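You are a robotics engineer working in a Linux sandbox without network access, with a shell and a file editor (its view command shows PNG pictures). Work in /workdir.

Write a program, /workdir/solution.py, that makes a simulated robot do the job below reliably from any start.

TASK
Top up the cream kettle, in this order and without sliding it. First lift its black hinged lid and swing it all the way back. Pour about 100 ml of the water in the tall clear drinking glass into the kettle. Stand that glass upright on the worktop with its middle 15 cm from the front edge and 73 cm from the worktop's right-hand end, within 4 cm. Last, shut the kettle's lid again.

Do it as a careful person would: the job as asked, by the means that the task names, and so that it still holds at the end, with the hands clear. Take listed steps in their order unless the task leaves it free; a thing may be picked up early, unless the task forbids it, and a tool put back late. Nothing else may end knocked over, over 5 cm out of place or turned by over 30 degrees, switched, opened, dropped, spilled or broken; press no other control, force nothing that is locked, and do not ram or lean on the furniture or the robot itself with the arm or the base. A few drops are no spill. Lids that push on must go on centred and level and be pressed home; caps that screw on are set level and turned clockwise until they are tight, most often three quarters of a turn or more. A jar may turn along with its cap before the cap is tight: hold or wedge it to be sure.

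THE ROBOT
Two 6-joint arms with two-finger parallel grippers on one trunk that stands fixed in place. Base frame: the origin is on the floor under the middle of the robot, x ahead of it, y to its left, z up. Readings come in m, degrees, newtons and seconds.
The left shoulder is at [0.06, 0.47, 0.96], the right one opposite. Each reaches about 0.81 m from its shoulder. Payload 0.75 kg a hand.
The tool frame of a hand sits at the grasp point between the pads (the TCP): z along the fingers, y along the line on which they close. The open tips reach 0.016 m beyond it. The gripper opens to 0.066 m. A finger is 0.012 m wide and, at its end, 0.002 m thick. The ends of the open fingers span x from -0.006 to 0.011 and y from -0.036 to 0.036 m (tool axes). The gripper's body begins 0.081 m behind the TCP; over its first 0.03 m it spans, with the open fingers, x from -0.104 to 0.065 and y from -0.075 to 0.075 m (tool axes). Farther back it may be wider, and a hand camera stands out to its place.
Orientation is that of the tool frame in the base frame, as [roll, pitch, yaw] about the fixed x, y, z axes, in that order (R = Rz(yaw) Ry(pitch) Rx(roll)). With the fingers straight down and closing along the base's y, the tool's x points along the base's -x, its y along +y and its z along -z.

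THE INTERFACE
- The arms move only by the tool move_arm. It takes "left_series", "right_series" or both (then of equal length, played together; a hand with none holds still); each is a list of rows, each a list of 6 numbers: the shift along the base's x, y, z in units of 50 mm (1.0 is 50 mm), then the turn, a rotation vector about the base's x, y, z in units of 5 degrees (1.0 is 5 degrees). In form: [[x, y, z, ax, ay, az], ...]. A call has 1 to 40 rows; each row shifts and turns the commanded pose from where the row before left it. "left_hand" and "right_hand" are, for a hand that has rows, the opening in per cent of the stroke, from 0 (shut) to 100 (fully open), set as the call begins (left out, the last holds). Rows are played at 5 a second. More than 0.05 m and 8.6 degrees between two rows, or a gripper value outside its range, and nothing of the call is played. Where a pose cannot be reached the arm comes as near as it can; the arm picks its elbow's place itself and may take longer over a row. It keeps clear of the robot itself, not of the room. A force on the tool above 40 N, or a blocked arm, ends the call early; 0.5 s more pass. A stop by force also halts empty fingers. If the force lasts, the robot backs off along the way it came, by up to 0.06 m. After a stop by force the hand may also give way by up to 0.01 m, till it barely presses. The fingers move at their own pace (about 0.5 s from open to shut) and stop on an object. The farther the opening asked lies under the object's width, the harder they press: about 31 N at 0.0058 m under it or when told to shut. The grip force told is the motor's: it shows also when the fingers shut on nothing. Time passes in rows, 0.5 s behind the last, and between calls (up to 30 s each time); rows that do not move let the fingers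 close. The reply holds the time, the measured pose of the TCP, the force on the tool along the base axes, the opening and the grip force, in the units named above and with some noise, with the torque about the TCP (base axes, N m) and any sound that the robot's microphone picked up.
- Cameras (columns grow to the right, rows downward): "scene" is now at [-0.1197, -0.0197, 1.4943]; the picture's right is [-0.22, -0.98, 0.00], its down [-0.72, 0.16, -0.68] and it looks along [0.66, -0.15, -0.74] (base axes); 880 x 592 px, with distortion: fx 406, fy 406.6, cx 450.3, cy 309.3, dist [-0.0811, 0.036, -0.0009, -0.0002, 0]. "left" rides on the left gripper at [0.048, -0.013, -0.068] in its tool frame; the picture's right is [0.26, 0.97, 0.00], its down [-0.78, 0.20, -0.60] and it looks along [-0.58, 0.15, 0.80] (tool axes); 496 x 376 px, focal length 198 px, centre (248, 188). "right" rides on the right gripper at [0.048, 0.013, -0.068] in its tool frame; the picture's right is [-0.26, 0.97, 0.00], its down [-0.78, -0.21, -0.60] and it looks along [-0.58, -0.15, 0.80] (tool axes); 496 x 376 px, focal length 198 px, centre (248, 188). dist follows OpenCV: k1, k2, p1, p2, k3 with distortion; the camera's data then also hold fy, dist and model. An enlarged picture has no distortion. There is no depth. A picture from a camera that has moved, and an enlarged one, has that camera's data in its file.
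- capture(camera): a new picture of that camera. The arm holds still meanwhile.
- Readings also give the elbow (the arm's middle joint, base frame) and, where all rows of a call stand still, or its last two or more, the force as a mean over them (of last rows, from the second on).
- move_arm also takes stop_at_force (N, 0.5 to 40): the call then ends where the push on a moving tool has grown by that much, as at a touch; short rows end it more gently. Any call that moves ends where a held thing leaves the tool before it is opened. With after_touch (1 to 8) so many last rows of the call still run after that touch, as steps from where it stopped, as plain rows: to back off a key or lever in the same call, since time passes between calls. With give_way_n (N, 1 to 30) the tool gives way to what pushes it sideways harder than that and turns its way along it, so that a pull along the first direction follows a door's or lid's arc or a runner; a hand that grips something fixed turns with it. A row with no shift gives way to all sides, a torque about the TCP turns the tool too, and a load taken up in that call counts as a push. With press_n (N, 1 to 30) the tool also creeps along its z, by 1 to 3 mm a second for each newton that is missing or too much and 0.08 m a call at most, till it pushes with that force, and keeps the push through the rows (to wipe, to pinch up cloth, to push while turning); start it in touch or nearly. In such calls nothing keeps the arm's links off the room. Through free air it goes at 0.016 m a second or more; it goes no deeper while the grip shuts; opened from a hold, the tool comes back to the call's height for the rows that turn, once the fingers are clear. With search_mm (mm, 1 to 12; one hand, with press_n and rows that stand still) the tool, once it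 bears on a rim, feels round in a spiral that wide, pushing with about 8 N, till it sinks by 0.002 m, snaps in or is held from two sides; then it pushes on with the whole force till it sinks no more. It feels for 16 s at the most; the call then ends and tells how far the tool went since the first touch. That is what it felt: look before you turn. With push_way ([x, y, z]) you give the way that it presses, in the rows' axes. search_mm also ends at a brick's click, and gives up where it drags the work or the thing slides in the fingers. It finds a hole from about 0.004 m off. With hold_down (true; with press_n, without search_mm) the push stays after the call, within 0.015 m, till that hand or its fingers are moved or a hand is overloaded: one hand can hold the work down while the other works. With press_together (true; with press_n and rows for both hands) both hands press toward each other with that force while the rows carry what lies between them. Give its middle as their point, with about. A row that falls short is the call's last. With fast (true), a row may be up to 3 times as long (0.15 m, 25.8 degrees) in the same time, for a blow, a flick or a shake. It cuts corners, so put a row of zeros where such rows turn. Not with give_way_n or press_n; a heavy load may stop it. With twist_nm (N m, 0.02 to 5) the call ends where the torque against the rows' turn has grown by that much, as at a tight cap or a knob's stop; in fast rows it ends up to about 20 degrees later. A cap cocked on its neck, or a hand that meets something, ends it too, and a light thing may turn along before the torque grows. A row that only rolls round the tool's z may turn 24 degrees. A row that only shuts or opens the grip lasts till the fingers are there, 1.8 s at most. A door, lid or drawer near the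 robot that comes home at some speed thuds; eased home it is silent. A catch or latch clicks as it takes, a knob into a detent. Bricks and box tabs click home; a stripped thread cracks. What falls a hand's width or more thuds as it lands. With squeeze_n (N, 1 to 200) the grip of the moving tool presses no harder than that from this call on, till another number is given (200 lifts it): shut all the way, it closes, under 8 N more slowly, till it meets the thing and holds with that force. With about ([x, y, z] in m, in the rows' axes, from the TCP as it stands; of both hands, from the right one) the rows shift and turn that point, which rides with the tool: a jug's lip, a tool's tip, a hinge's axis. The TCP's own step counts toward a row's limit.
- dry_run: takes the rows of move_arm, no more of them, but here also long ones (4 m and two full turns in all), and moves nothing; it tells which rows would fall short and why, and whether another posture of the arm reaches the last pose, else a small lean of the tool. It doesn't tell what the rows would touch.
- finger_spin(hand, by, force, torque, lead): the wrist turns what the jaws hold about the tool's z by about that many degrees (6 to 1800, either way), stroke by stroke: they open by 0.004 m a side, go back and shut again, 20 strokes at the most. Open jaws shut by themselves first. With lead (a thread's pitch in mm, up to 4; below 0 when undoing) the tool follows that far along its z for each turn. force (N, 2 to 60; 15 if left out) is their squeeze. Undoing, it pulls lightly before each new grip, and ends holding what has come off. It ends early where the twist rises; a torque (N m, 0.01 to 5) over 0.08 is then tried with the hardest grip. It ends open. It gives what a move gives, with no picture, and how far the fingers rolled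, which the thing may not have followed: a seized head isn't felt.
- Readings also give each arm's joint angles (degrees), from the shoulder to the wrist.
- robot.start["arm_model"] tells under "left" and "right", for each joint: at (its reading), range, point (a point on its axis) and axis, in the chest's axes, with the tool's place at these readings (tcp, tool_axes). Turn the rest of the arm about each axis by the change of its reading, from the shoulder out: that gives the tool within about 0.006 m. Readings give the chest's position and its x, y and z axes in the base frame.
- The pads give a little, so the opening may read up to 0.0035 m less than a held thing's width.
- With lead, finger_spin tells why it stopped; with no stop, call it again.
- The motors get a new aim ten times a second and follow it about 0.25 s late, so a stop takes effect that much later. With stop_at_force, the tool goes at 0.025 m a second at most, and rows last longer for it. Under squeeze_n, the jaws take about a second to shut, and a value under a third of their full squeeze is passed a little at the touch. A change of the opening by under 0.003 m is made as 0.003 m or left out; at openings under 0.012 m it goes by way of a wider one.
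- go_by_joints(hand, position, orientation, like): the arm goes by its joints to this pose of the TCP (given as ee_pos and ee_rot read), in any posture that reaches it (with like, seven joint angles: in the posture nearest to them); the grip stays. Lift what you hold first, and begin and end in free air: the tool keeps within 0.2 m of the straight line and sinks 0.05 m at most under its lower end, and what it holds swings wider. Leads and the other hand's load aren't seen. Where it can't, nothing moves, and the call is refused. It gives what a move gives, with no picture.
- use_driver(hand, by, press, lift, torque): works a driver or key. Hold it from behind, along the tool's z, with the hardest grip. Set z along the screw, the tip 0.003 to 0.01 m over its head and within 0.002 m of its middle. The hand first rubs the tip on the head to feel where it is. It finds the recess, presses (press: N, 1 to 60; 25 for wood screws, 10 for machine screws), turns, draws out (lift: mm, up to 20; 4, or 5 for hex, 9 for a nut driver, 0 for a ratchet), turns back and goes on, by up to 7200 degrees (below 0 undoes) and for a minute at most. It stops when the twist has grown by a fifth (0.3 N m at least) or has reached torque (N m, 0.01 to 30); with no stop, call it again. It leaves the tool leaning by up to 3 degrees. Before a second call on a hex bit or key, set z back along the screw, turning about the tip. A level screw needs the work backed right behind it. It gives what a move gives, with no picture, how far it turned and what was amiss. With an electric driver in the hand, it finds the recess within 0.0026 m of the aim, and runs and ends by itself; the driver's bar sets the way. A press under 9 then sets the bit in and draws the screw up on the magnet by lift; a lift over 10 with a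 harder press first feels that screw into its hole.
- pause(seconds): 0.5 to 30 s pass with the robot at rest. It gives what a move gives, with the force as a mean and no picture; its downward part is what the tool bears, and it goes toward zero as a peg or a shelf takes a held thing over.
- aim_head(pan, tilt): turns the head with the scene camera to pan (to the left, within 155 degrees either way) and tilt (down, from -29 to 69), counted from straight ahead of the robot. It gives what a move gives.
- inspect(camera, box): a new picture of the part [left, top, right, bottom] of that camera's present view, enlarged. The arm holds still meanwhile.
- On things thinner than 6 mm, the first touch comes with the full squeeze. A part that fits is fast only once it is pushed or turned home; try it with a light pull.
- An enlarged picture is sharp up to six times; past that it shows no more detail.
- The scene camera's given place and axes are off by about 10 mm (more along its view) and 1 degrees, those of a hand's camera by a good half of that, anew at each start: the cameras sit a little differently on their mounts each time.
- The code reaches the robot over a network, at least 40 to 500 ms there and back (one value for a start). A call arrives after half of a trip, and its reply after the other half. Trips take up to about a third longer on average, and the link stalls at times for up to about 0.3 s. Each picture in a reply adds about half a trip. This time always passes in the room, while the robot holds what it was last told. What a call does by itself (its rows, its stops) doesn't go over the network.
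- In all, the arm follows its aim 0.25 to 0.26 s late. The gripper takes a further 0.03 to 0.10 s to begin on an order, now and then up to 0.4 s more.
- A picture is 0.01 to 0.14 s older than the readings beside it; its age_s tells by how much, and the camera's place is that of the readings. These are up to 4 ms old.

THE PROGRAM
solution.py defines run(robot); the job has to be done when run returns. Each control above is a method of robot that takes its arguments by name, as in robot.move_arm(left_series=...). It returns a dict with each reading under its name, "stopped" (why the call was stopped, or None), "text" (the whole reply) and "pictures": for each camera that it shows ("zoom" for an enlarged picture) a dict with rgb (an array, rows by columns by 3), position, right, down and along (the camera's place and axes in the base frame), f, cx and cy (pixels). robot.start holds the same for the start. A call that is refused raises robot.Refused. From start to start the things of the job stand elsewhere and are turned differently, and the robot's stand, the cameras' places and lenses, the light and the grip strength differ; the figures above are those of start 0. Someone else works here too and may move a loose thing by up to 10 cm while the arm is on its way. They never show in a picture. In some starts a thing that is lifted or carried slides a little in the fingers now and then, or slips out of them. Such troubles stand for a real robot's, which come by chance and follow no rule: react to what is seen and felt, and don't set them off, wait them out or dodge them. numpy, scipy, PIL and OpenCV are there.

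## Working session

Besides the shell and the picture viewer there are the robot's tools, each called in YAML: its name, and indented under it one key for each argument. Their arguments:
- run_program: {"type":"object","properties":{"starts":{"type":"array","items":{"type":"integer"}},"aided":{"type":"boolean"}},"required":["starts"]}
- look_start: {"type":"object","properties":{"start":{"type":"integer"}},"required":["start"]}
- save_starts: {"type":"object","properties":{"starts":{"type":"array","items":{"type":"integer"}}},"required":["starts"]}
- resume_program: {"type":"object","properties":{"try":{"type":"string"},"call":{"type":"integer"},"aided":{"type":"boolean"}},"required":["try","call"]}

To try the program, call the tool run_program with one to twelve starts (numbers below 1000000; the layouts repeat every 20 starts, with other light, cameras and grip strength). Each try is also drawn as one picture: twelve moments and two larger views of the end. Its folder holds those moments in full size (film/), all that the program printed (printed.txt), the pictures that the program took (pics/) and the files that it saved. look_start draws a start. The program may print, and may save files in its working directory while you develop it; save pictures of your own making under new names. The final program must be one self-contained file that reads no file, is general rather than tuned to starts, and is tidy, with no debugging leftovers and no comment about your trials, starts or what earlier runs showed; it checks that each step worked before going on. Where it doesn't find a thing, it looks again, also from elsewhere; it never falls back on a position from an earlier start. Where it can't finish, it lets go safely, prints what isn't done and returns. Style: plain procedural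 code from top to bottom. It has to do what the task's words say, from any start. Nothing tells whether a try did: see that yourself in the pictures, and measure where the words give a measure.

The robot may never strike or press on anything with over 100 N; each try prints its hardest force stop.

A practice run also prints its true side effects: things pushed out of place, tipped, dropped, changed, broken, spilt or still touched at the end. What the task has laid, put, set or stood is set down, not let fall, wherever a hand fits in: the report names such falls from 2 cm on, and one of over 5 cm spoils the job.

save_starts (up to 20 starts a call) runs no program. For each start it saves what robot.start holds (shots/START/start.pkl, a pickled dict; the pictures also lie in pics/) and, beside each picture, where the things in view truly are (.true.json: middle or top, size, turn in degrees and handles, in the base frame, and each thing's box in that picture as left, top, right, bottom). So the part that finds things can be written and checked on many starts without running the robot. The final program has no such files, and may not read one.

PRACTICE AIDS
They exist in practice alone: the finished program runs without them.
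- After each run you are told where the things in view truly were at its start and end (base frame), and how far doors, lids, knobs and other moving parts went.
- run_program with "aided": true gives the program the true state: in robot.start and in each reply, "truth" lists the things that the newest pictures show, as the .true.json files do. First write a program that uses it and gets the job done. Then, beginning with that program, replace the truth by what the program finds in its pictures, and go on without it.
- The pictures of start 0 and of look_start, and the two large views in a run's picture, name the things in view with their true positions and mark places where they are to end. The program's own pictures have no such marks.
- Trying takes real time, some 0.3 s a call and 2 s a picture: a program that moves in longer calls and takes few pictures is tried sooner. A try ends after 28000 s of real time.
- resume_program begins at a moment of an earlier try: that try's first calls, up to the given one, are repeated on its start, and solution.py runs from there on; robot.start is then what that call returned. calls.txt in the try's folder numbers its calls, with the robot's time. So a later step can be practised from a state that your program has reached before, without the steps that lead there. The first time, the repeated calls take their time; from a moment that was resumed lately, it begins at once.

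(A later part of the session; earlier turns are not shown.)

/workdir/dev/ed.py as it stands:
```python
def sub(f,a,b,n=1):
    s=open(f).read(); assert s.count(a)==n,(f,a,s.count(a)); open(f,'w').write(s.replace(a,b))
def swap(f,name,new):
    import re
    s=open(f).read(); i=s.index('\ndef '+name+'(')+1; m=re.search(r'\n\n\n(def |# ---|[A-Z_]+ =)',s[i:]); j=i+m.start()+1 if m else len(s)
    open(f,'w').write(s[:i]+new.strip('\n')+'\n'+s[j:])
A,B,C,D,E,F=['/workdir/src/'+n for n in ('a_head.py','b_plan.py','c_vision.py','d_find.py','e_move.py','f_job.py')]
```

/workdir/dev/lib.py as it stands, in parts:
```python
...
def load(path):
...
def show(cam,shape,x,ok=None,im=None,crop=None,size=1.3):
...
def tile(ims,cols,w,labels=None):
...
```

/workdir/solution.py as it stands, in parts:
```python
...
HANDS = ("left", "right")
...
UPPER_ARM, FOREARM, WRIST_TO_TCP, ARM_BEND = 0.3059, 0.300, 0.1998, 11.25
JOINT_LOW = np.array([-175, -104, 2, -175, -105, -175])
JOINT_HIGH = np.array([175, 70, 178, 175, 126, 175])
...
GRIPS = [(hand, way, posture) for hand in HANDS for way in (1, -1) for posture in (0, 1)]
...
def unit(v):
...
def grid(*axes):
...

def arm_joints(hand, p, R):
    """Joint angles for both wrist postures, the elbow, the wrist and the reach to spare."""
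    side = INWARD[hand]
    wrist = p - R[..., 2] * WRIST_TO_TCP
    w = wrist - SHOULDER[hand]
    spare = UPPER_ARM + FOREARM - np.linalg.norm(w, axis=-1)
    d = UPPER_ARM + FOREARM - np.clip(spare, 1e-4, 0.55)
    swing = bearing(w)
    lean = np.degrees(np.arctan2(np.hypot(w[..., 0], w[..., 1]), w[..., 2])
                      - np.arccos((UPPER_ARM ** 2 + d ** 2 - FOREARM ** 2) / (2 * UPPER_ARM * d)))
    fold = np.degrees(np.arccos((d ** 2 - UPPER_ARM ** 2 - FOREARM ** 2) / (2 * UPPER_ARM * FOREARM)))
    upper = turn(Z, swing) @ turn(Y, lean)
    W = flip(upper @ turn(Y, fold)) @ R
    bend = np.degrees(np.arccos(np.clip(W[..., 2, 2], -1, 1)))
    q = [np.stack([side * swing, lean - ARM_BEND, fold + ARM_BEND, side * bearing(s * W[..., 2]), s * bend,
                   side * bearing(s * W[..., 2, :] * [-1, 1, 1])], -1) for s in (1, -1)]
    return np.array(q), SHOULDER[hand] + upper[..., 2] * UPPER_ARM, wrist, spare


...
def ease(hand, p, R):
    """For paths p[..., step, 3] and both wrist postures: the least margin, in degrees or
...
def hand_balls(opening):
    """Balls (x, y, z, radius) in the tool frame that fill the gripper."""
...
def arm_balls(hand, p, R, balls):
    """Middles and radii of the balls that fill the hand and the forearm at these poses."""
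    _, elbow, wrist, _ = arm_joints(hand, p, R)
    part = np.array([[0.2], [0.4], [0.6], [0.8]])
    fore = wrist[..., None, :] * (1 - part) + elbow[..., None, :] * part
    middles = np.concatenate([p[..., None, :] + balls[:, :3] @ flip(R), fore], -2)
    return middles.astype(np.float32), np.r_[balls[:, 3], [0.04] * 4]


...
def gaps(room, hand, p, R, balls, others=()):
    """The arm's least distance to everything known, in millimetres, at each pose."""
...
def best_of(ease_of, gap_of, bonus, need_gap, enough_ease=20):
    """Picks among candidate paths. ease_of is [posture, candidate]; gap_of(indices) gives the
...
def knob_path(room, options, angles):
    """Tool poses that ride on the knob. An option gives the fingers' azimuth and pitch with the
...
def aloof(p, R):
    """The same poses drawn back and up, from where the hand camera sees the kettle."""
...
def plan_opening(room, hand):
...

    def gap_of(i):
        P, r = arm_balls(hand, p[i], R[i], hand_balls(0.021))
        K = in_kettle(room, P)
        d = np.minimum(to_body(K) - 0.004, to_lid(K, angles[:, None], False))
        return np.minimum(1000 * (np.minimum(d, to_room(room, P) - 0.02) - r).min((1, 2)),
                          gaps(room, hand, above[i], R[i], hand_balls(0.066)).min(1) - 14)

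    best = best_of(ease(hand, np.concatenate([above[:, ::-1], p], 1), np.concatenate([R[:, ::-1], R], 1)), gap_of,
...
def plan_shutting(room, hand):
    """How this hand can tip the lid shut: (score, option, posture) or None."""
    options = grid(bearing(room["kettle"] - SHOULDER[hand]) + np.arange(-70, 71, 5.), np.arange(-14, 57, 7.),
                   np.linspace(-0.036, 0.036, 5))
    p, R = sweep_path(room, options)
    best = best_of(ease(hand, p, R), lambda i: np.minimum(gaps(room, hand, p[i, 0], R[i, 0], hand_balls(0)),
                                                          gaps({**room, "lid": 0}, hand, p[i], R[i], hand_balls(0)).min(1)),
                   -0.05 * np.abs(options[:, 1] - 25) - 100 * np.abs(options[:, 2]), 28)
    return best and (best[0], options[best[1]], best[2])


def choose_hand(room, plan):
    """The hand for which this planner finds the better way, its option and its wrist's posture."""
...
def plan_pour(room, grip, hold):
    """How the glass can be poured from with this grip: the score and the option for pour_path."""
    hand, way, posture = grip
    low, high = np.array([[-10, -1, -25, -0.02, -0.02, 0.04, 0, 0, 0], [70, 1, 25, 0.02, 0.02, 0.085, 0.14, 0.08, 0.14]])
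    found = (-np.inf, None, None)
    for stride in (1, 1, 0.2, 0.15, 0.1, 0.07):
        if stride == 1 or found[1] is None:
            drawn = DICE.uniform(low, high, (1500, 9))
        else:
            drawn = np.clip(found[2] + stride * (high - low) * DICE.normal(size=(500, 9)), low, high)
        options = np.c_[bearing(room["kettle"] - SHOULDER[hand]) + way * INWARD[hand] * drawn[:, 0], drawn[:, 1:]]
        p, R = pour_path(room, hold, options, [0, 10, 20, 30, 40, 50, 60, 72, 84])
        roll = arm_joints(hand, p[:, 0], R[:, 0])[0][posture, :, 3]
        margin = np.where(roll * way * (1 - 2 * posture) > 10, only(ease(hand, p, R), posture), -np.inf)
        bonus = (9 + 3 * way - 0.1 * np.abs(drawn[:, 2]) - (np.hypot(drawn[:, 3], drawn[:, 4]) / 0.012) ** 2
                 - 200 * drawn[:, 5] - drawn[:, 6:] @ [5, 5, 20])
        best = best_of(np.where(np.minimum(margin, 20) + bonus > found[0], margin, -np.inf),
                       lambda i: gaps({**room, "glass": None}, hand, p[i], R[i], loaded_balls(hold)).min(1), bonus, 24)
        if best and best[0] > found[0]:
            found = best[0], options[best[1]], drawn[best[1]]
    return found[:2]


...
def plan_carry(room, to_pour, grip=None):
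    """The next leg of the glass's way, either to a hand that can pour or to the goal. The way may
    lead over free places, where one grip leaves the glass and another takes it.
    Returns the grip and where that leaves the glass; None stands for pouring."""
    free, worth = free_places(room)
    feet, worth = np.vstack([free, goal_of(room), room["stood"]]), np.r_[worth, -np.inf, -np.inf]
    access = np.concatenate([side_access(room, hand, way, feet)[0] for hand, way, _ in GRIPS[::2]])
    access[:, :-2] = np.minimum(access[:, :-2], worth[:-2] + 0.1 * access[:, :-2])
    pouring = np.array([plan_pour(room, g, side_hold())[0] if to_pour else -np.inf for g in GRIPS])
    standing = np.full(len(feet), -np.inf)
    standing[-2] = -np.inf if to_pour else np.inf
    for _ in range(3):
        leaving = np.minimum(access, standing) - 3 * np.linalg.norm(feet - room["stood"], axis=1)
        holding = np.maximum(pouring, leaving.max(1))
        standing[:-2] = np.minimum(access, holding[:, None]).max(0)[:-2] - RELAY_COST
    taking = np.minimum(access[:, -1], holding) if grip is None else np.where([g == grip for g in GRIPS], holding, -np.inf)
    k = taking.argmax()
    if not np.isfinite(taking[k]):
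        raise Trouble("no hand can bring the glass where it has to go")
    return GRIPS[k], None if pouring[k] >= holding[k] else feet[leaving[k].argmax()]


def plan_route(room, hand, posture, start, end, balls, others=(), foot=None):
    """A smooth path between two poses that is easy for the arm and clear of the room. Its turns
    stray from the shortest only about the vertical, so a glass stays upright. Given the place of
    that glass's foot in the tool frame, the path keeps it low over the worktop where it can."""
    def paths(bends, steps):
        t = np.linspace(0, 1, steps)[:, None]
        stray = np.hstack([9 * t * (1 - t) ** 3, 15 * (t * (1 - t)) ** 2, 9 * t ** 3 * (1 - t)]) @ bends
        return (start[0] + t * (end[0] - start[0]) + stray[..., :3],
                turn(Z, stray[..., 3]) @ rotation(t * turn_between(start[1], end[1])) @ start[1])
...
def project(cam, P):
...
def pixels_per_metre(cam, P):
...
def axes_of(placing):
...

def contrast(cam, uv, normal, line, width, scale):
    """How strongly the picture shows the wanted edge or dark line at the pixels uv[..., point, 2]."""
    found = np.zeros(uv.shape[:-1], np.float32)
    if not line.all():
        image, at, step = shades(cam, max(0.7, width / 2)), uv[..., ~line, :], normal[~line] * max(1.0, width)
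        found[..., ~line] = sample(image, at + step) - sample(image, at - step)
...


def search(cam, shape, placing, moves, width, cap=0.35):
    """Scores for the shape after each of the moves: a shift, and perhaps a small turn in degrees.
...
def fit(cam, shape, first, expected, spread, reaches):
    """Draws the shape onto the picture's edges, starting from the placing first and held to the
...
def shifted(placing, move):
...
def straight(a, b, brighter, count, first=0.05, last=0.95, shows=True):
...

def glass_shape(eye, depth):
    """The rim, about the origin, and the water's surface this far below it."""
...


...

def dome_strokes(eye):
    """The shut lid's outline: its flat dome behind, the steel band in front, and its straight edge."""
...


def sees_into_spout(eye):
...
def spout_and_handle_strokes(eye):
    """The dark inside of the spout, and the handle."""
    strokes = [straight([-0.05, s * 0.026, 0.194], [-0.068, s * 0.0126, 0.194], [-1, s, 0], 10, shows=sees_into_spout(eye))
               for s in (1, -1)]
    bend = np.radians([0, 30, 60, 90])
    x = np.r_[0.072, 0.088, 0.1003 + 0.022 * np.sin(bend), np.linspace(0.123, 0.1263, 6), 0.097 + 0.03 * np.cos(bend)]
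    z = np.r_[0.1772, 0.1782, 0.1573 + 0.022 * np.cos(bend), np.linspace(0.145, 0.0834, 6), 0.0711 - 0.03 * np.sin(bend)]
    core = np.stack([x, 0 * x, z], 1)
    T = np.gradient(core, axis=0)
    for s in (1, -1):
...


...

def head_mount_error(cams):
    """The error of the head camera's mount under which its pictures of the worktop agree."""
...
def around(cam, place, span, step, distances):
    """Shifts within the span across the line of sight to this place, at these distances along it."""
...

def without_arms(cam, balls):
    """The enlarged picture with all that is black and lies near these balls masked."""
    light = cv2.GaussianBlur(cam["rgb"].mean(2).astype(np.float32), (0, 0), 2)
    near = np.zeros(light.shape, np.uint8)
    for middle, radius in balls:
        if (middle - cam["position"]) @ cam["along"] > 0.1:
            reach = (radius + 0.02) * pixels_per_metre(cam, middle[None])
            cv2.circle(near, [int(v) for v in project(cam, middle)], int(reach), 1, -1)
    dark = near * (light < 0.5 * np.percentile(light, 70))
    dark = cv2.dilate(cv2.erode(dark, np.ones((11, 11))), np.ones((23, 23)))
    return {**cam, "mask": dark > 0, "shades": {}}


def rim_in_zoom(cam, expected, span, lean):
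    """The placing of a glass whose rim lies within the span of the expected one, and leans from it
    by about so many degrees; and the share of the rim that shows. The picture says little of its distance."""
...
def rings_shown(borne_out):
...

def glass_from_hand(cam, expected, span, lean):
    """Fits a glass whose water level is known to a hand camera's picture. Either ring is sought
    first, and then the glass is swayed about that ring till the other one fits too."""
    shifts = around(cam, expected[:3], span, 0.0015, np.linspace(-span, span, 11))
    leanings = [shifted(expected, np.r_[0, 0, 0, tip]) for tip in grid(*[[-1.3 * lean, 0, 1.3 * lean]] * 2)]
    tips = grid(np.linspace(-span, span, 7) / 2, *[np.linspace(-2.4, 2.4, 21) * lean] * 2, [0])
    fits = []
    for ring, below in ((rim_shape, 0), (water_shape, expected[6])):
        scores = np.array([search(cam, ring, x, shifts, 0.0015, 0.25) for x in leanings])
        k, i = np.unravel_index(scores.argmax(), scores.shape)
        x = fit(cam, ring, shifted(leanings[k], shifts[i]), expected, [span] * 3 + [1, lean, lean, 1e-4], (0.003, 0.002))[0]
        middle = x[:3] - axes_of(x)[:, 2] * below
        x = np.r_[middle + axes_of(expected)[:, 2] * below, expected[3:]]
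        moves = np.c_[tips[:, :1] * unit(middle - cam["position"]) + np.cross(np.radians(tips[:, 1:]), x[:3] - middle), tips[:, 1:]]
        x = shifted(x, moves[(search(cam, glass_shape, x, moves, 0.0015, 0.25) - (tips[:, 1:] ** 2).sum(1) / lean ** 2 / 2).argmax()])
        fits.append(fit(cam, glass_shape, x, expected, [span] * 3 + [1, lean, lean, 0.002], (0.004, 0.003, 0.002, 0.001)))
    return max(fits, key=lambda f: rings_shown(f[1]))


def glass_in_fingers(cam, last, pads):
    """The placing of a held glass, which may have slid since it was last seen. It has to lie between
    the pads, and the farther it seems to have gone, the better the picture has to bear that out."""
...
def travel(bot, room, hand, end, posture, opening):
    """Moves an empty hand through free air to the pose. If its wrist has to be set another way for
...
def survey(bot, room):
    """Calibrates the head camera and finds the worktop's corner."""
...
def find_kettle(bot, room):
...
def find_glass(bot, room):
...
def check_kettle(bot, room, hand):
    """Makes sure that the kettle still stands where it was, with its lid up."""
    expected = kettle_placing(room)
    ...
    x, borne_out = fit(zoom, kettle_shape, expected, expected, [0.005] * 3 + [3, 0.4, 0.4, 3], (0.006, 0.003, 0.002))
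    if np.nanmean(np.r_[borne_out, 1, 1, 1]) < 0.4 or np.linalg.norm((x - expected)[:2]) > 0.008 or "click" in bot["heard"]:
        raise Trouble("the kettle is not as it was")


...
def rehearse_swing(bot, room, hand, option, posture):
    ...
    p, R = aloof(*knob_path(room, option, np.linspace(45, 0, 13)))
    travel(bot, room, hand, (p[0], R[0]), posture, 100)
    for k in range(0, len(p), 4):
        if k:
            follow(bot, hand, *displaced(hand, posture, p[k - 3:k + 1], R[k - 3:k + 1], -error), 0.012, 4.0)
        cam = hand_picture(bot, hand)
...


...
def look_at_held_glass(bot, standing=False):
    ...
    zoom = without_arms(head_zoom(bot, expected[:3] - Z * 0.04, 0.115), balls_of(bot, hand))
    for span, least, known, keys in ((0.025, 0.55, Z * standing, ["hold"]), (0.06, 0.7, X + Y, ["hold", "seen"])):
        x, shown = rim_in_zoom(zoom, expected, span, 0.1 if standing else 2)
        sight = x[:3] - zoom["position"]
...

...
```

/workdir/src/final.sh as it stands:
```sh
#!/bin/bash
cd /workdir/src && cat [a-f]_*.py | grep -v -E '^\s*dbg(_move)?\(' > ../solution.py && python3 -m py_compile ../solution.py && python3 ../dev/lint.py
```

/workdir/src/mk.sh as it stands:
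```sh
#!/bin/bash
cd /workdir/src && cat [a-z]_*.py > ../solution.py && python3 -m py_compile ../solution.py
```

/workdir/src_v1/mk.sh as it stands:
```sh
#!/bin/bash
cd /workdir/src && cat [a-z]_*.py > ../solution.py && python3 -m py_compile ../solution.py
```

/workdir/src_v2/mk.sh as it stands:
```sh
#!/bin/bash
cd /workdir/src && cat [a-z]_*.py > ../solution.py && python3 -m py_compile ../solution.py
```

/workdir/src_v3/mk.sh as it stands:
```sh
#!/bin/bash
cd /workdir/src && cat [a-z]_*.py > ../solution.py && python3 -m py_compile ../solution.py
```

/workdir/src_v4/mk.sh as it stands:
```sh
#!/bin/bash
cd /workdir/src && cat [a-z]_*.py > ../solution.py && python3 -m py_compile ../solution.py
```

```bash
cd /workdir; python3 - <<'EOF'
exec(open('dev/ed.py').read())
import re
def rename(f,func,a,b):
    s=open(f).read(); i=s.index('\ndef '+func+'(')+1; m=re.search(r'\n\n\n(def |# ---|[A-Z_]+ =)',s[i:]); j=i+m.start()+1 if m else len(s)
    open(f,'w').write(s[:i]+re.sub(r'\b'+a+r'\b',b,s[i:j])+s[j:])
rename(A,'arm_joints','fold','crook')
rename(B,'plan_route','pose','terminus')
rename(C,'contrast','width','slack'); rename(C,'search','width','slack')
rename(C,'glass_shape','around','angles'); rename(C,'dome_strokes','around','angles')
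rename(D,'head_mount_error','views','tops')
sub(C,"slack is the slack in metres, cap the\n    contrast that counts in full.","slack is how far off a point may be, cap the\n    contrast that counts in full.")
sub(B,"""    best = best_of(ease(hand, p, R), lambda i: np.minimum(gaps(room, hand, p[i, 0], R[i, 0], hand_balls(0)),
                                                          gaps({**room, "lid": 0}, hand, p[i], R[i], hand_balls(0)).min(1)),
                   -0.05 * np.abs(options[:, 1] - 25) - 100 * np.abs(options[:, 2]), 28)
""","""
    def gap_of(i):
        return np.minimum(gaps(room, hand, p[i, 0], R[i, 0], hand_balls(0)),
                          gaps({**room, "lid": 0}, hand, p[i], R[i], hand_balls(0)).min(1))

    best = best_of(ease(hand, p, R), gap_of, -0.05 * np.abs(options[:, 1] - 25) - 100 * np.abs(options[:, 2]), 28)
""")
sub(B,"""    low, high = np.array([[-10, -1, -25, -0.02, -0.02, 0.04, 0, 0, 0], [70, 1, 25, 0.02, 0.02, 0.085, 0.14, 0.08, 0.14]])
""","""    low = np.array([-10, -1, -25, -0.02, -0.02, 0.04, 0, 0, 0])
    high = np.array([70, 1, 25, 0.02, 0.02, 0.085, 0.14, 0.08, 0.14])
""")
sub(B,"""    taking = np.minimum(access[:, -1], holding) if grip is None else np.where([g == grip for g in GRIPS], holding, -np.inf)
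""","""    taking = np.minimum(holding, access[:, -1] if grip is None else [np.inf if g == grip else -np.inf for g in GRIPS])
""")
sub(C,"""    strokes = [straight([-0.05, s * 0.026, 0.194], [-0.068, s * 0.0126, 0.194], [-1, s, 0], 10, shows=sees_into_spout(eye))
               for s in (1, -1)]
""","""    strokes = [straight([-0.05, s * 0.026, 0.194], [-0.068, s * 0.0126, 0.194], [-1, s, 0], 10,
                        shows=sees_into_spout(eye)) for s in (1, -1)]
""")
sub(C,"""    z = np.r_[0.1772, 0.1782, 0.1573 + 0.022 * np.cos(bend), np.linspace(0.145, 0.0834, 6), 0.0711 - 0.03 * np.sin(bend)]
""","""    z = np.r_[0.1772, 0.1782, 0.1573 + 0.022 * np.cos(bend), np.linspace(0.145, 0.0834, 6),
              0.0711 - 0.03 * np.sin(bend)]
""")
swap(D,'glass_from_hand','''
def glass_from_hand(cam, expected, span, lean):
    """Fits a glass whose water level is known to a hand camera's picture. Either ring is sought
    first, and then the glass is swayed about that ring till the other one fits too."""
    shifts = around(cam, expected[:3], span, 0.0015, np.linspace(-span, span, 11))
    leanings = [shifted(expected, np.r_[0, 0, 0, tip]) for tip in grid(*[[-1.3 * lean, 0, 1.3 * lean]] * 2)]
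    sways = grid(np.linspace(-span, span, 7) / 2, *[np.linspace(-2.4, 2.4, 21) * lean] * 2, [0])
    nearer, tips = sways[:, :1], sways[:, 1:]
    spread, fits = [span] * 3 + [1, lean, lean], []
    for ring, below in ((rim_shape, 0), (water_shape, expected[6])):
        scores = np.array([search(cam, ring, x, shifts, 0.0015, 0.25) for x in leanings])
        k, i = np.unravel_index(scores.argmax(), scores.shape)
        x = fit(cam, ring, shifted(leanings[k], shifts[i]), expected, spread + [1e-4], (0.003, 0.002))[0]
        middle = x[:3] - axes_of(x)[:, 2] * below
        x = np.r_[middle + axes_of(expected)[:, 2] * below, expected[3:]]
        moves = np.c_[nearer * unit(middle - cam["position"]) + np.cross(np.radians(tips), x[:3] - middle), tips]
        scores = search(cam, glass_shape, x, moves, 0.0015, 0.25) - (tips ** 2).sum(1) / lean ** 2 / 2
        x = shifted(x, moves[scores.argmax()])
        fits.append(fit(cam, glass_shape, x, expected, spread + [0.002], (0.004, 0.003, 0.002, 0.001)))
    return max(fits, key=lambda f: rings_shown(f[1]))
''')
sub(D,"""    fits = []
    for slide, span, lean in ((0, 0.003, 0.5), (0.004, 0.006, 1.5), (0.016, 0.009, 2), (0.032, 0.012, 3), (0.056, 0.015, 4)):
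""","""    guesses = ((0, 0.003, 0.5), (0.004, 0.006, 1.5), (0.016, 0.009, 2), (0.032, 0.012, 3), (0.056, 0.015, 4))
    fits = []
    for slide, span, lean in guesses:
""")
sub(F,"""    if np.nanmean(np.r_[borne_out, 1, 1, 1]) < 0.4 or np.linalg.norm((x - expected)[:2]) > 0.008 or "click" in bot["heard"]:
""","""    shown, moved = np.nanmean(np.r_[borne_out, 1, 1, 1]), np.linalg.norm((x - expected)[:2])
    if shown < 0.4 or moved > 0.008 or "click" in bot["heard"]:
""")
EOF
bash src/final.sh; sed -n 1,30p solution.py; grep -n "terminus" solution.py; grep -n "slack" solution.py
```

```text
unused top-level: set()
unused in glass_shape {'eye'}
unused in finger_shape {'eye'}
1565 lines; long: []
False False
"""Tops up the kettle from the tall glass, stands the glass at its place and shuts the lid.

The program looks round, does the one step that is due, and looks round again, so each step is
checked before the next begins and is done anew if it did not work. Things are found by fitting
their outlines to the head camera's pictures; the hand cameras then make good the arms' errors.
The amount of water is set by the glass's tilt and measured by its level once it stands again.
Where one grip cannot bring the glass all the way, it is stood down and taken with another.

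Lengths are in metres and angles in degrees. A pose is a place p and a matrix of axes R.
"room" holds what is known about the things, "bot" the robot and what is known about it.
"""
import cv2
import numpy as np
from scipy.optimize import least_squares
from scipy.spatial.transform import Rotation

X, Y, Z = np.eye(3)
HANDS = ("left", "right")
OTHER = {"left": "right", "right": "left"}

# The job
POUR_ML = 100.0
ENOUGH_ML = 85.0
GOAL_FROM_EDGE = 0.15
GOAL_FROM_END = 0.73
WORKTOP_Z = 0.91
PATIENCE = 7  # steps that may break off before the job is given up

# The kettle, in its own frame: origin under its axis, x toward the handle
RIM_Z = 0.196
472:        for terminus in (start, end):
473:            there = gaps(room, hand, *terminus, balls, others)
474:            wanted = np.minimum(wanted, there + 250 * np.linalg.norm(p - terminus[0], axis=-1))
580:def contrast(cam, uv, normal, line, slack, scale):
584:        image, at, step = shades(cam, max(0.7, slack / 2)), uv[..., ~line, :], normal[~line] * max(1.0, slack)
593:def search(cam, shape, placing, moves, slack, cap=0.35):
595:    Each point that should show counts for or against it. slack is how far off a point may be, cap the
605:        found = contrast(cam, project(cam, there + part[:, None, :3]), normal, line, slack * scale, scale) / cap
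628:        slack = max(reach * scale / 4, 0.6)
636:            weight = trust / (2 * slack * (1 + (miss / slack) ** 2)) ** 2
842:    def misses(error, slack):
849:            out.append((seen[:, :2] / seen[:, 2:] - b[:, :2] / b[:, 2:]).ravel() * second["f"] / slack)
853:    for slack in (3, 1, 0.4, 0.25):
854:        error = least_squares(misses, error, loss="cauchy", x_scale=spread, args=(slack,)).x
```

```bash
cd /workdir; grep -h -o "Trying again: [a-zA-Z' ]*" runs/02[0-5]*/printed.txt | sort | uniq -c; grep -l "not where it was\|not as it was" runs/0*/printed.txt; python3 - <<'EOF'
import glob,re,numpy as np
for lg in sorted(glob.glob('runs/02[0-5]*/log.txt')):
    G=[];K=[]
    for l in open(lg):
        if 'glass grip' in l: break
        m=re.search(r'd\d+ (glass|kettle) \[([^\]]*)\]',l)
        if m: (G if m.group(1)=='glass' else K).append([float(v) for v in m.group(2).split()][:2])
    if G and K:
        g=np.linalg.norm(np.ptp(G,axis=0)); k=np.linalg.norm(np.ptp(K,axis=0))
        if max(g,k)>.008: print(lg,round(g,3),round(k,3))
EOF
```

```text
     11 Trying again: the glass has slid in the fingers
     10 Trying again: the glass was not found
      1 Trying again: the kettle is not where it was
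      2 Trying again: the right arm has no clear way
     10 Trying again: the right arm was stopped
runs/009_start0/printed.txt
runs/010_start0/printed.txt
runs/014_start20/printed.txt
runs/014_start26/printed.txt
runs/014_start28/printed.txt
runs/014_start32/printed.txt
runs/014_start33/printed.txt
runs/020_start80/printed.txt
runs/020_start86/printed.txt
runs/020_start87/printed.txt
runs/024_start107/printed.txt
runs/020_start87/log.txt 0.0 0.017
runs/023_start103/log.txt 0.0 0.008
```

```bash
cd /workdir; python3 - <<'EOF'
exec(open('dev/ed.py').read())
sub(F,"""    for span, least, known, keys in ((0.025, 0.55, Z * standing, ["hold"]), (0.06, 0.7, X + Y, ["hold", "seen"])):
""","""    far_off = (Z, ["hold"]) if standing else (X + Y, ["hold", "seen"])
    for span, least, known, keys in ((0.025, 0.55, Z * standing, ["hold"]), (0.06, 0.7, *far_off)):
""")
sub(F,"""    travel(bot, room, hand, (p[0], R[0]), posture, 100)
    for k in range(0, len(p), 4):
""","""    travel(bot, room, hand, (p[0], R[0]), posture, 100)
    check_kettle(bot, room, hand)
    for k in range(0, len(p), 4):
""")
sub(F,"Makes sure that the kettle still stands where it was, with its lid up.","Makes sure that the kettle still stands where it was, and that its lid has not fallen.")
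EOF
cat > dev/x_check.py <<'EOF'


def run(robot):
    bot = {"robot": robot, "now": robot.start, "heard": "", "head": np.zeros(6), "grip": None,
           "play": {hand: np.zeros(6) for hand in HANDS}}
    room = {"lid": 0.0, "glass": None, "pours": 0, "troubles": 0}
    survey(bot, room); find_kettle(bot, room); find_glass(bot, room)
    hand, option, posture = choose_hand(room, plan_opening)
    p, R = aloof(*knob_path(room, option, np.linspace(45, 0, 13)))
    travel(bot, room, hand, (p[0], R[0]), posture, 100)
    try: check_kettle(bot, room, hand); print('ok')
    except Trouble: print('FALSE ALARM')
EOF
bash src/mk.sh; cat dev/x_check.py >> solution.py; grep -h "kettle check" runs/02[2-5]*/log.txt | awk '{print $(NF-1)}' | sort -n | head -8 | xargs; grep -h "knob look" runs/02[2-5]*/log.txt | awk '$7<0.6 {print $6,$7}' | xargs
```

```text
0.22 0.28 0.3 0.423 0.453 0.489 0.559 0.586
45.0 0.44 45.0 0.58 45.0 0.54 45.0 0.46 45.0 0.46 0.0 0.523 45.0 0.32 45.0 0.46
```

run_program:
  starts: [0,1,2,3,4,5,6,7,8,9]

```text
start 0: the program ran to its end; ended at 17 s after 14 calls; force stops 0; side effects: none; picture: runs/026_start0/film.png
truly, at the start (base frame, m): kettle lid middle [0.438, -0.089, 1.109], turned to -0.0 degrees (shut 0.0, open 82.0); tall glass middle [0.45, -0.25, 0.985], turned -62.0 degrees; kettle middle [0.449, -0.063, 1.008], turned 68.0 degrees; deep worktop top [0.67, 0.12, 0.91], turned -90.0 degrees; dirty teaspoon middle [0.6, 0.34, 0.917], turned -78.0 degrees
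truly, at the end (base frame, m): kettle lid middle [0.438, -0.089, 1.109], turned to -0.0 degrees (shut 0.0, open 82.0); tall glass middle [0.45, -0.25, 0.985], turned -62.0 degrees; kettle middle [0.449, -0.063, 1.008], turned 68.0 degrees; deep worktop top [0.67, 0.12, 0.91], turned -90.0 degrees; tea mug middle [0.715, -0.01, 0.957], turned 140.0 degrees; milk jug middle [0.735, 0.145, 0.96], turned -110.0 degrees
truly, parts that move: kettle lid turns from 0 (shut) to 82 (open) degrees: -0 at the start, -0 to -0 on the way, -0 at the end
ok

start 1: the program ran to its end; ended at 18 s after 14 calls; force stops 0; side effects: none; picture: runs/026_start1/film.png
truly, at the start (base frame, m): kettle lid middle [0.432, -0.031, 1.109], turned to -0.0 degrees (shut 0.0, open 82.0); tall glass middle [0.346, -0.356, 0.985], turned 45.0 degrees; kettle middle [0.441, -0.058, 1.008], turned -70.0 degrees; deep worktop top [0.62, 0.12, 0.91], turned -90.0 degrees; dirty teaspoon middle [0.55, 0.34, 0.917], turned -78.0 degrees; dirty cereal bowl middle [0.652, 0.482, 0.95], turned -90.0 degrees; kettle switch middle [0.358, -0.113, 0.932], turned to -0.0 degrees (shut 0.0, open 14.0); dirty side plate middle [0.655, 0.485, 0.92], turned -50.0 degrees; dish towel middle [0.645, -0.372, 0.914], its own corners [[0.511, -0.21, 0.913], [0.521, -0.544, 0.913], [0.779, -0.533, 0.913], [0.767, -0.199, 0.914]], 99% lying open; cutlery drawer middle [0.443, 0.534, 0.748], slid to 0.0 (shut 0.0, open 0.4); dirty mug middle [0.665, 0.325, 0.957], turned -140.0 degrees
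truly, at the end (base frame, m): kettle lid middle [0.432, -0.031, 1.109], turned to -0.0 degrees (shut 0.0, open 82.0); tall glass middle [0.346, -0.356, 0.985], turned 45.0 degrees; kettle middle [0.441, -0.058, 1.008], turned -70.0 degrees; deep worktop top [0.62, 0.12, 0.91], turned -90.0 degrees; kettle switch middle [0.358, -0.113, 0.932], turned to -0.0 degrees (shut 0.0, open 14.0); tea mug middle [0.665, -0.01, 0.957], turned 140.0 degrees; dirty teaspoon middle [0.55, 0.34, 0.917], turned -78.0 degrees; dirty cereal bowl middle [0.652, 0.482, 0.95], turned -90.0 degrees; dirty side plate middle [0.655, 0.485, 0.92], turned -50.0 degrees; cutlery drawer middle [0.443, 0.534, 0.748], slid to 0.0 (shut 0.0, open 0.4); milk jug middle [0.685, 0.145, 0.96], turned -110.0 degrees; dirty mug middle [0.665, 0.325, 0.957], turned -140.0 degrees
truly, parts that move: kettle lid turns from 0 (shut) to 82 (open) degrees: -0 at the start, -0 to -0 on the way, -0 at the end; kettle switch turns from 0 (shut) to 14 (open) degrees: -0 at the start, -0 to -0 on the way, -0 at the end; cutlery drawer slides from 0 (shut) to 400 (open) mm: 0 at the start, 0 to 0 on the way, 0 at the end
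ok

start 2: the program ran to its end; ended at 16 s after 14 calls; force stops 0; side effects: none; picture: runs/026_start2/film.png
truly, at the start (base frame, m): kettle lid middle [0.423, 0.02, 1.109], turned to -0.0 degrees (shut 0.0, open 82.0); tall glass middle [0.411, -0.327, 0.985], turned -132.0 degrees; kettle middle [0.449, 0.008, 1.008], turned -24.0 degrees; deep worktop top [0.62, 0.17, 0.91], turned -90.0 degrees; dirty teaspoon middle [0.55, 0.39, 0.917], turned -78.0 degrees; dirty cereal bowl middle [0.652, 0.532, 0.95], turned -90.0 degrees; dirty side plate middle [0.655, 0.535, 0.92], turned -50.0 degrees; dirty mug middle [0.665, 0.375, 0.957], turned -140.0 degrees; dish towel middle [0.645, -0.322, 0.914], its own corners [[0.511, -0.16, 0.913], [0.521, -0.494, 0.913], [0.779, -0.483, 0.913], [0.767, -0.149, 0.914]], 99% lying open; cutlery drawer middle [0.443, 0.584, 0.748], slid to 0.0 (shut 0.0, open 0.4)
truly, at the end (base frame, m): kettle lid middle [0.423, 0.02, 1.109], turned to -0.0 degrees (shut 0.0, open 82.0); tall glass middle [0.411, -0.327, 0.985], turned -132.0 degrees; kettle middle [0.449, 0.008, 1.008], turned -24.0 degrees; deep worktop top [0.62, 0.17, 0.91], turned -90.0 degrees; kettle switch middle [0.432, -0.09, 0.932], turned to -0.0 degrees (shut 0.0, open 14.0); tea mug middle [0.665, 0.04, 0.957], turned 140.0 degrees; dirty teaspoon middle [0.55, 0.39, 0.917], turned -78.0 degrees; milk jug middle [0.685, 0.195, 0.96], turned -110.0 degrees; dirty cereal bowl middle [0.652, 0.532, 0.95], turned -90.0 degrees; dirty side plate middle [0.655, 0.535, 0.92], turned -50.0 degrees; dirty mug middle [0.665, 0.375, 0.957], turned -140.0 degrees; cutlery drawer middle [0.443, 0.584, 0.748], slid to 0.0 (shut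 0.0, open 0.4)
truly, parts that move: kettle lid turns from 0 (shut) to 82 (open) degrees: -0 at the start, -0 to -0 on the way, -0 at the end; cutlery drawer slides from 0 (shut) to 400 (open) mm: 0 at the start, 0 to 0 on the way, 0 at the end; kettle switch turns from 0 (shut) to 14 (open) degrees: -0 at the start, -0 to -0 on the way, -0 at the end
ok

start 3: the program ran to its end; ended at 16 s after 14 calls; force stops 0; side effects: none; picture: runs/026_start3/film.png
truly, at the start (base frame, m): kettle lid middle [0.498, -0.052, 1.109], turned to -0.0 degrees (shut 0.0, open 82.0); tall glass middle [0.461, -0.372, 0.985], turned -24.0 degrees; kettle middle [0.471, -0.059, 1.008], turned -165.0 degrees; deep worktop top [0.72, 0.12, 0.91], turned -90.0 degrees
truly, at the end (base frame, m): kettle lid middle [0.498, -0.052, 1.109], turned to -0.0 degrees (shut 0.0, open 82.0); tall glass middle [0.461, -0.372, 0.985], turned -24.0 degrees; kettle middle [0.471, -0.059, 1.008], turned -165.0 degrees; deep worktop top [0.72, 0.12, 0.91], turned -90.0 degrees; kettle switch middle [0.422, 0.028, 0.932], turned to -0.0 degrees (shut 0.0, open 14.0); tea mug middle [0.765, -0.01, 0.957], turned 140.0 degrees
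truly, parts that move: kettle lid turns from 0 (shut) to 82 (open) degrees: -0 at the start, -0 to -0 on the way, -0 at the end; kettle switch turns from 0 (shut) to 14 (open) degrees: -0 at the start, -0 to -0 on the way, -0 at the end
ok

start 4: the program ran to its end; ended at 15 s after 14 calls; force stops 0; side effects: none; picture: runs/026_start4/film.png
truly, at the start (base frame, m): kettle lid middle [0.361, -0.028, 1.109], turned to -0.0 degrees (shut 0.0, open 82.0); tall glass middle [0.358, -0.194, 0.985], turned -79.0 degrees; kettle middle [0.386, -0.016, 1.008], turned 27.0 degrees; deep worktop top [0.62, 0.17, 0.91], turned -90.0 degrees; dirty teaspoon middle [0.55, 0.39, 0.917], turned -78.0 degrees; dirty cereal bowl middle [0.652, 0.532, 0.95], turned -90.0 degrees; dirty side plate middle [0.655, 0.535, 0.92], turned -50.0 degrees; dirty mug middle [0.665, 0.375, 0.957], turned -140.0 degrees; dish towel middle [0.645, -0.322, 0.914], its own corners [[0.511, -0.16, 0.913], [0.521, -0.494, 0.913], [0.779, -0.483, 0.913], [0.767, -0.149, 0.914]], 99% lying open; cutlery drawer middle [0.443, 0.584, 0.748], slid to 0.0 (shut 0.0, open 0.4)
truly, at the end (base frame, m): kettle lid middle [0.361, -0.028, 1.109], turned to -0.0 degrees (shut 0.0, open 82.0); tall glass middle [0.358, -0.194, 0.985], turned -79.0 degrees; kettle middle [0.386, -0.016, 1.008], turned 27.0 degrees; deep worktop top [0.62, 0.17, 0.91], turned -90.0 degrees; kettle switch middle [0.451, -0.091, 0.932], turned to -0.0 degrees (shut 0.0, open 14.0); tea mug middle [0.665, 0.04, 0.957], turned 140.0 degrees; milk jug middle [0.685, 0.195, 0.96], turned -110.0 degrees; dish towel middle [0.645, -0.322, 0.914], its own corners [[0.511, -0.16, 0.913], [0.521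, -0.494, 0.913], [0.779, -0.483, 0.913], [0.767, -0.149, 0.914]], 99% lying open
truly, parts that move: kettle lid turns from 0 (shut) to 82 (open) degrees: -0 at the start, -0 to -0 on the way, -0 at the end; cutlery drawer slides from 0 (shut) to 400 (open) mm: 0 at the start, 0 to 0 on the way, 0 at the end; kettle switch turns from 0 (shut) to 14 (open) degrees: -0 at the start, -0 to -0 on the way, -0 at the end
ok

start 5: the program ran to its end; ended at 18 s after 14 calls; force stops 0; side effects: none; picture: runs/026_start5/film.png
truly, at the start (base frame, m): kettle lid middle [0.454, -0.046, 1.109], turned to -0.0 degrees (shut 0.0, open 82.0); tall glass middle [0.421, -0.308, 0.985], turned 40.0 degrees; kettle middle [0.446, -0.073, 1.008], turned -107.0 degrees; deep worktop top [0.67, 0.12, 0.91], turned -90.0 degrees; dirty teaspoon middle [0.6, 0.34, 0.917], turned -78.0 degrees
truly, at the end (base frame, m): kettle lid middle [0.454, -0.046, 1.109], turned to -0.0 degrees (shut 0.0, open 82.0); tall glass middle [0.421, -0.308, 0.985], turned 40.0 degrees; kettle middle [0.446, -0.073, 1.008], turned -107.0 degrees; deep worktop top [0.67, 0.12, 0.91], turned -90.0 degrees; kettle switch middle [0.346, -0.067, 0.932], turned to -0.0 degrees (shut 0.0, open 14.0); tea mug middle [0.715, -0.01, 0.957], turned 140.0 degrees; dirty teaspoon middle [0.6, 0.34, 0.917], turned -78.0 degrees
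truly, parts that move: kettle lid turns from 0 (shut) to 82 (open) degrees: -0 at the start, -0 to -0 on the way, -0 at the end; kettle switch turns from 0 (shut) to 14 (open) degrees: -0 at the start, -0 to -0 on the way, -0 at the end
ok

start 6: the program ran to its end; ended at 17 s after 14 calls; force stops 0; side effects: none; picture: runs/026_start6/film.png
truly, at the start (base frame, m): kettle lid middle [0.473, -0.065, 1.109], turned to -0.0 degrees (shut 0.0, open 82.0); tall glass middle [0.509, -0.27, 0.985], turned 173.0 degrees; kettle middle [0.499, -0.056, 1.008], turned 21.0 degrees; deep worktop top [0.72, 0.12, 0.91], turned -90.0 degrees
truly, at the end (base frame, m): kettle lid middle [0.473, -0.065, 1.109], turned to -0.0 degrees (shut 0.0, open 82.0); tall glass middle [0.509, -0.27, 0.985], turned 173.0 degrees; kettle middle [0.499, -0.056, 1.008], turned 21.0 degrees; deep worktop top [0.72, 0.12, 0.91], turned -90.0 degrees; tea mug middle [0.765, -0.01, 0.957], turned 140.0 degrees; milk jug middle [0.785, 0.145, 0.96], turned -110.0 degrees
truly, parts that move: kettle lid turns from 0 (shut) to 82 (open) degrees: -0 at the start, -0 to -0 on the way, -0 at the end
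ok

start 7: the program ran to its end; ended at 20 s after 14 calls; force stops 0; side effects: none; picture: runs/026_start7/film.png
truly, at the start (base frame, m): kettle lid middle [0.325, -0.091, 1.109], turned to -0.0 degrees (shut 0.0, open 82.0); tall glass middle [0.369, -0.283, 0.985], turned 127.0 degrees; kettle middle [0.325, -0.063, 1.008], turned 92.0 degrees; deep worktop top [0.62, 0.12, 0.91], turned -90.0 degrees; dirty teaspoon middle [0.55, 0.34, 0.917], turned -78.0 degrees; dirty cereal bowl middle [0.652, 0.482, 0.95], turned -90.0 degrees; dirty side plate middle [0.655, 0.485, 0.92], turned -50.0 degrees; dish towel middle [0.645, -0.372, 0.914], its own corners [[0.511, -0.21, 0.913], [0.521, -0.544, 0.913], [0.779, -0.533, 0.913], [0.767, -0.199, 0.914]], 99% lying open; cutlery drawer middle [0.443, 0.534, 0.748], slid to 0.0 (shut 0.0, open 0.4); dirty mug middle [0.665, 0.325, 0.957], turned -140.0 degrees
truly, at the end (base frame, m): kettle lid middle [0.325, -0.091, 1.109], turned to -0.0 degrees (shut 0.0, open 82.0); tall glass middle [0.369, -0.283, 0.985], turned 127.0 degrees; kettle middle [0.325, -0.063, 1.008], turned 92.0 degrees; kettle switch middle [0.42, -0.035, 0.932], turned to -0.0 degrees (shut 0.0, open 14.0); tea mug middle [0.665, -0.01, 0.957], turned 140.0 degrees; dish towel middle [0.645, -0.372, 0.914], its own corners [[0.511, -0.21, 0.913], [0.521, -0.544, 0.913], [0.779, -0.533, 0.913], [0.767, -0.199, 0.914]], 99% lying open
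truly, parts that move: kettle lid turns from 0 (shut) to 82 (open) degrees: -0 at the start, -0 to -0 on the way, -0 at the end; cutlery drawer slides from 0 (shut) to 400 (open) mm: 0 at the start, 0 to 0 on the way, 0 at the end; kettle switch turns from 0 (shut) to 14 (open) degrees: -0 at the start, -0 to -0 on the way, -0 at the end
ok

start 8: the program ran to its end; ended at 21 s after 14 calls; force stops 0; side effects: none; picture: runs/026_start8/film.png
truly, at the start (base frame, m): kettle lid middle [0.407, -0.102, 1.109], turned to -0.0 degrees (shut 0.0, open 82.0); tall glass middle [0.474, -0.349, 0.985], turned 32.0 degrees; kettle middle [0.433, -0.093, 1.008], turned 20.0 degrees; deep worktop top [0.67, 0.07, 0.91], turned -90.0 degrees; dirty teaspoon middle [0.6, 0.29, 0.917], turned -78.0 degrees
truly, at the end (base frame, m): kettle lid middle [0.407, -0.102, 1.109], turned to -0.0 degrees (shut 0.0, open 82.0); tall glass middle [0.474, -0.349, 0.985], turned 32.0 degrees; kettle middle [0.433, -0.093, 1.008], turned 20.0 degrees; deep worktop top [0.67, 0.07, 0.91], turned -90.0 degrees; tea mug middle [0.715, -0.06, 0.957], turned 140.0 degrees; milk jug middle [0.735, 0.095, 0.96], turned -110.0 degrees
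truly, parts that move: kettle lid turns from 0 (shut) to 82 (open) degrees: -0 at the start, -0 to -0 on the way, -0 at the end
ok

start 9: the program ran to its end; ended at 17 s after 14 calls; force stops 0; side effects: none; picture: runs/026_start9/film.png
truly, at the start (base frame, m): kettle lid middle [0.352, -0.121, 1.109], turned to -0.0 degrees (shut 0.0, open 82.0); tall glass middle [0.337, -0.304, 0.985], turned 91.0 degrees; kettle middle [0.379, -0.113, 1.008], turned 19.0 degrees; deep worktop top [0.62, 0.12, 0.91], turned -90.0 degrees; dirty teaspoon middle [0.55, 0.34, 0.917], turned -78.0 degrees; dirty cereal bowl middle [0.652, 0.482, 0.95], turned -90.0 degrees; dirty side plate middle [0.655, 0.485, 0.92], turned -50.0 degrees; dish towel middle [0.645, -0.372, 0.914], its own corners [[0.511, -0.21, 0.913], [0.521, -0.544, 0.913], [0.779, -0.533, 0.913], [0.767, -0.199, 0.914]], 99% lying open; cutlery drawer middle [0.443, 0.534, 0.748], slid to 0.0 (shut 0.0, open 0.4); dirty mug middle [0.665, 0.325, 0.957], turned -140.0 degrees
truly, at the end (base frame, m): kettle lid middle [0.352, -0.121, 1.109], turned to -0.0 degrees (shut 0.0, open 82.0); tall glass middle [0.337, -0.304, 0.985], turned 91.0 degrees; kettle middle [0.379, -0.113, 1.008], turned 19.0 degrees; deep worktop top [0.62, 0.12, 0.91], turned -90.0 degrees; tea mug middle [0.665, -0.01, 0.957], turned 140.0 degrees; dish towel middle [0.645, -0.372, 0.914], its own corners [[0.511, -0.21, 0.913], [0.521, -0.544, 0.913], [0.779, -0.533, 0.913], [0.767, -0.199, 0.914]], 99% lying open
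truly, parts that move: kettle lid turns from 0 (shut) to 82 (open) degrees: -0 at the start, -0 to -0 on the way, -0 at the end; cutlery drawer slides from 0 (shut) to 400 (open) mm: 0 at the start, 0 to 0 on the way, 0 at the end
ok
```

```bash
cd /workdir; bash src/final.sh >/dev/null; cat > dev/k9.py <<'EOF'
exec(open('/workdir/dev/lib.py').read())
import re
from multiprocessing import Pool
items=[]
for lg in sorted(glob.glob('runs/02[2-6]*/log.txt')):
    for l in open(lg):
        if ' kettle check ' in l:
            n=int(re.search(r' d(\d+) ',l).group(1)); d=[float(v) for v in re.search(r'check \[([^\]]*)\]',l).group(1).split()]
            items.append((os.path.dirname(lg)+f'/d{n:02d}.pkl',np.array(d)))
def job(it):
    f,d=it; cam,x,_=pickle.load(open(f,'rb')); e0=x-d; rng=np.random.default_rng(len(f)+int(f[-6:-4])); out=[]
    for mag in (0,.012,.025,.08):
        a=rng.uniform(0,6.28); e=e0+np.r_[np.cos(a)*mag,np.sin(a)*mag,0,0,0,0,0]
        y,b=fit(cam,kettle_shape,e,e,[0.005]*3+[3,.4,.4,3],(.006,.003,.002))
        out.append((np.nanmean(np.r_[b,1,1,1]),np.linalg.norm((y-e)[:2]),np.isfinite(b).sum()))
    return f,np.array(out)
with Pool(2) as p: R=p.map(job,items)
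A=np.array([r[1] for r in R]); print(len(A),'alarm rate',((A[...,0]<.4)|(A[...,1]>.008)).mean(0))
for k in np.argsort(A[:,0,0])[:6]: print(R[k][0],A[k,0])
print('max moved',np.sort(A[:,0,1])[-4:])
print([ (round(r[1][0,0],2),int(r[1][0,2])) for r in R if '026' in r[0]])
EOF
python3 dev/k9.py
```

```text
72 alarm rate [0.     0.9722 1.     1.    ]
runs/025_start113/d54.pkl [ 0.4048  0.001  39.    ]
runs/023_start99/d20.pkl [  0.434    0.0005 156.    ]
runs/024_start99/d20.pkl [  0.4636   0.0003 148.    ]
runs/023_start97/d53.pkl [ 0.5052  0.0002 94.    ]
runs/025_start117/d63.pkl [  0.5714   0.0006 102.    ]
runs/022_start93/d54.pkl [ 0.6129  0.0002 59.    ]
max moved [0.001  0.0012 0.0014 0.0026]
[(np.float64(0.93), 110), (np.float64(0.97), 85), (np.float64(0.96), 158), (np.float64(0.72), 136), (np.float64(0.96), 159), (np.float64(0.88), 66), (np.float64(0.94), 153), (np.float64(0.9), 46), (np.float64(0.93), 157), (np.float64(0.92), 162)]
```

```bash
cd /workdir; cat >> dev/k9.py <<'EOF'
for m in (1,2,3):
    s=A[:,m,0][A[:,m,1]<=.008]; print(m,len(s),np.sort(s)[-8:].round(2))
ims=[]
for k in np.argsort(A[:,0,0])[:6]:
    cam,x,_=pickle.load(open(R[k][0],'rb')); y,b=fit(cam,kettle_shape,x,x,[0.005]*3+[3,.4,.4,3],(.002,)); ims.append(show(cam,kettle_shape,y,b,size=4))
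tile(ims,3,420)
EOF
python3 dev/k9.py | tail -3
```

```text
1 72 [0.35 0.35 0.36 0.36 0.37 0.38 0.43 0.56]
2 72 [0.22 0.22 0.22 0.22 0.23 0.23 0.26 0.27]
3 72 [0.15 0.15 0.16 0.18 0.19 0.21 0.22 0.23]
```

View /workdir/pics/z.png

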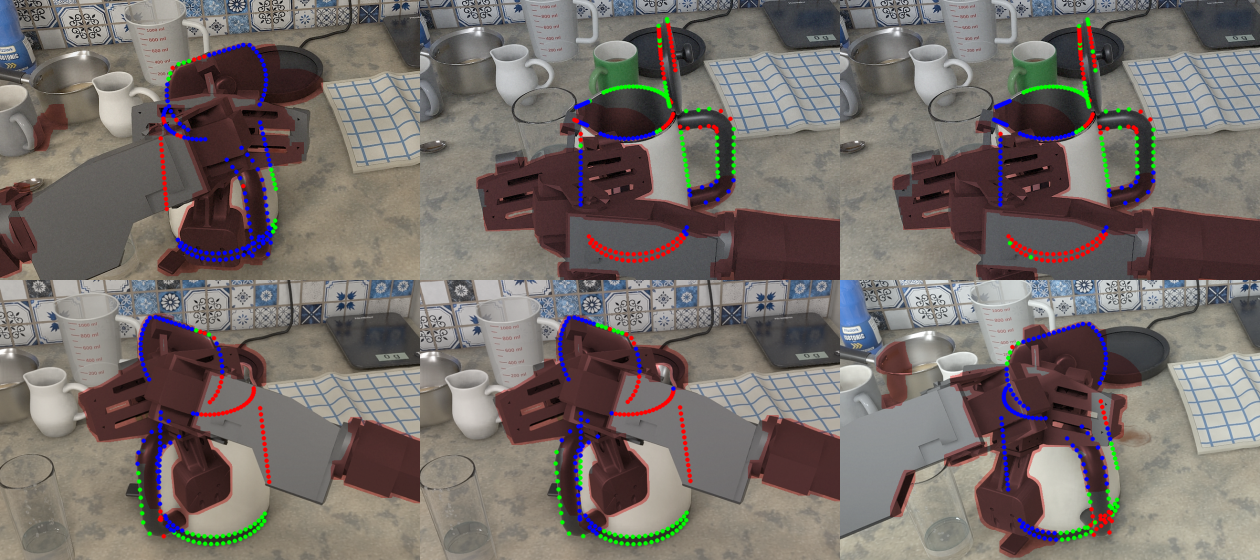

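```bash
cd /workdir; python3 - <<'EOF'
exec(open('dev/ed.py').read())
swap(D,'without_arms','''
def without_arms(cam, balls):
    """The enlarged picture with an arm masked: all that is black near its balls, and its grey forearm."""
    light = cv2.GaussianBlur(cam["rgb"].mean(2).astype(np.float32), (0, 0), 2)
    near, forearm = np.zeros((2, *light.shape), np.uint8)
    for middle, radius in balls:
        if (middle - cam["position"]) @ cam["along"] > 0.1:
            centre, scale = [int(v) for v in project(cam, middle)], pixels_per_metre(cam, middle[None])
            cv2.circle(near, centre, int((radius + 0.02) * scale), 1, -1)
            if radius >= FOREARM_R:
                cv2.circle(forearm, centre, int(radius * scale), 1, -1)
    dark = near * (light < 0.5 * np.percentile(light, 70))
    dark = cv2.dilate(cv2.erode(dark, np.ones((11, 11))), np.ones((23, 23)))
    return {**cam, "mask": dark + forearm > 0, "shades": {}}
''')
sub(A,"np.r_[balls[:, 3], [0.04] * 4]","np.r_[balls[:, 3], [FOREARM_R] * 4]")
sub(A,"JOINT_LOW =","FOREARM_R = 0.04\nJOINT_LOW =")
sub(F,"if shown < 0.4 or moved","if shown < 0.33 or moved")
EOF
cat > dev/x_moved.py <<'EOF'


_find_glass, _find_kettle, _state = find_glass, find_kettle, {'g': 0, 'k': 0}
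def find_glass(bot, room):
    _find_glass(bot, room); _state['g'] += 1
    if room['lid'] and not room['pours'] and _state.setdefault('gm', 0) < 2:
        rng = np.random.default_rng(int(abs(room['glass'][1]) * 1e5)); a = rng.uniform(0, 6.28); mag = (0.09, 0.035)[_state['gm']]
        room['glass'] = room['stood'] = room['glass'] + mag * np.array([np.cos(a) * .7, -abs(np.sin(a)), 0]) / np.hypot(np.cos(a) * .7, np.sin(a)); _state['gm'] += 1
        dbg('FAKE glass shift', mag, room['glass'])
def find_kettle(bot, room):
    _find_kettle(bot, room); _state['k'] += 1
    if _state['k'] == 1:
        room['kettle'] = room['kettle'] + [-0.03, -0.04, 0]; dbg('FAKE kettle shift')
EOF
bash src/mk.sh; cat dev/x_moved.py >> solution.py
```

```text
(no output)
```

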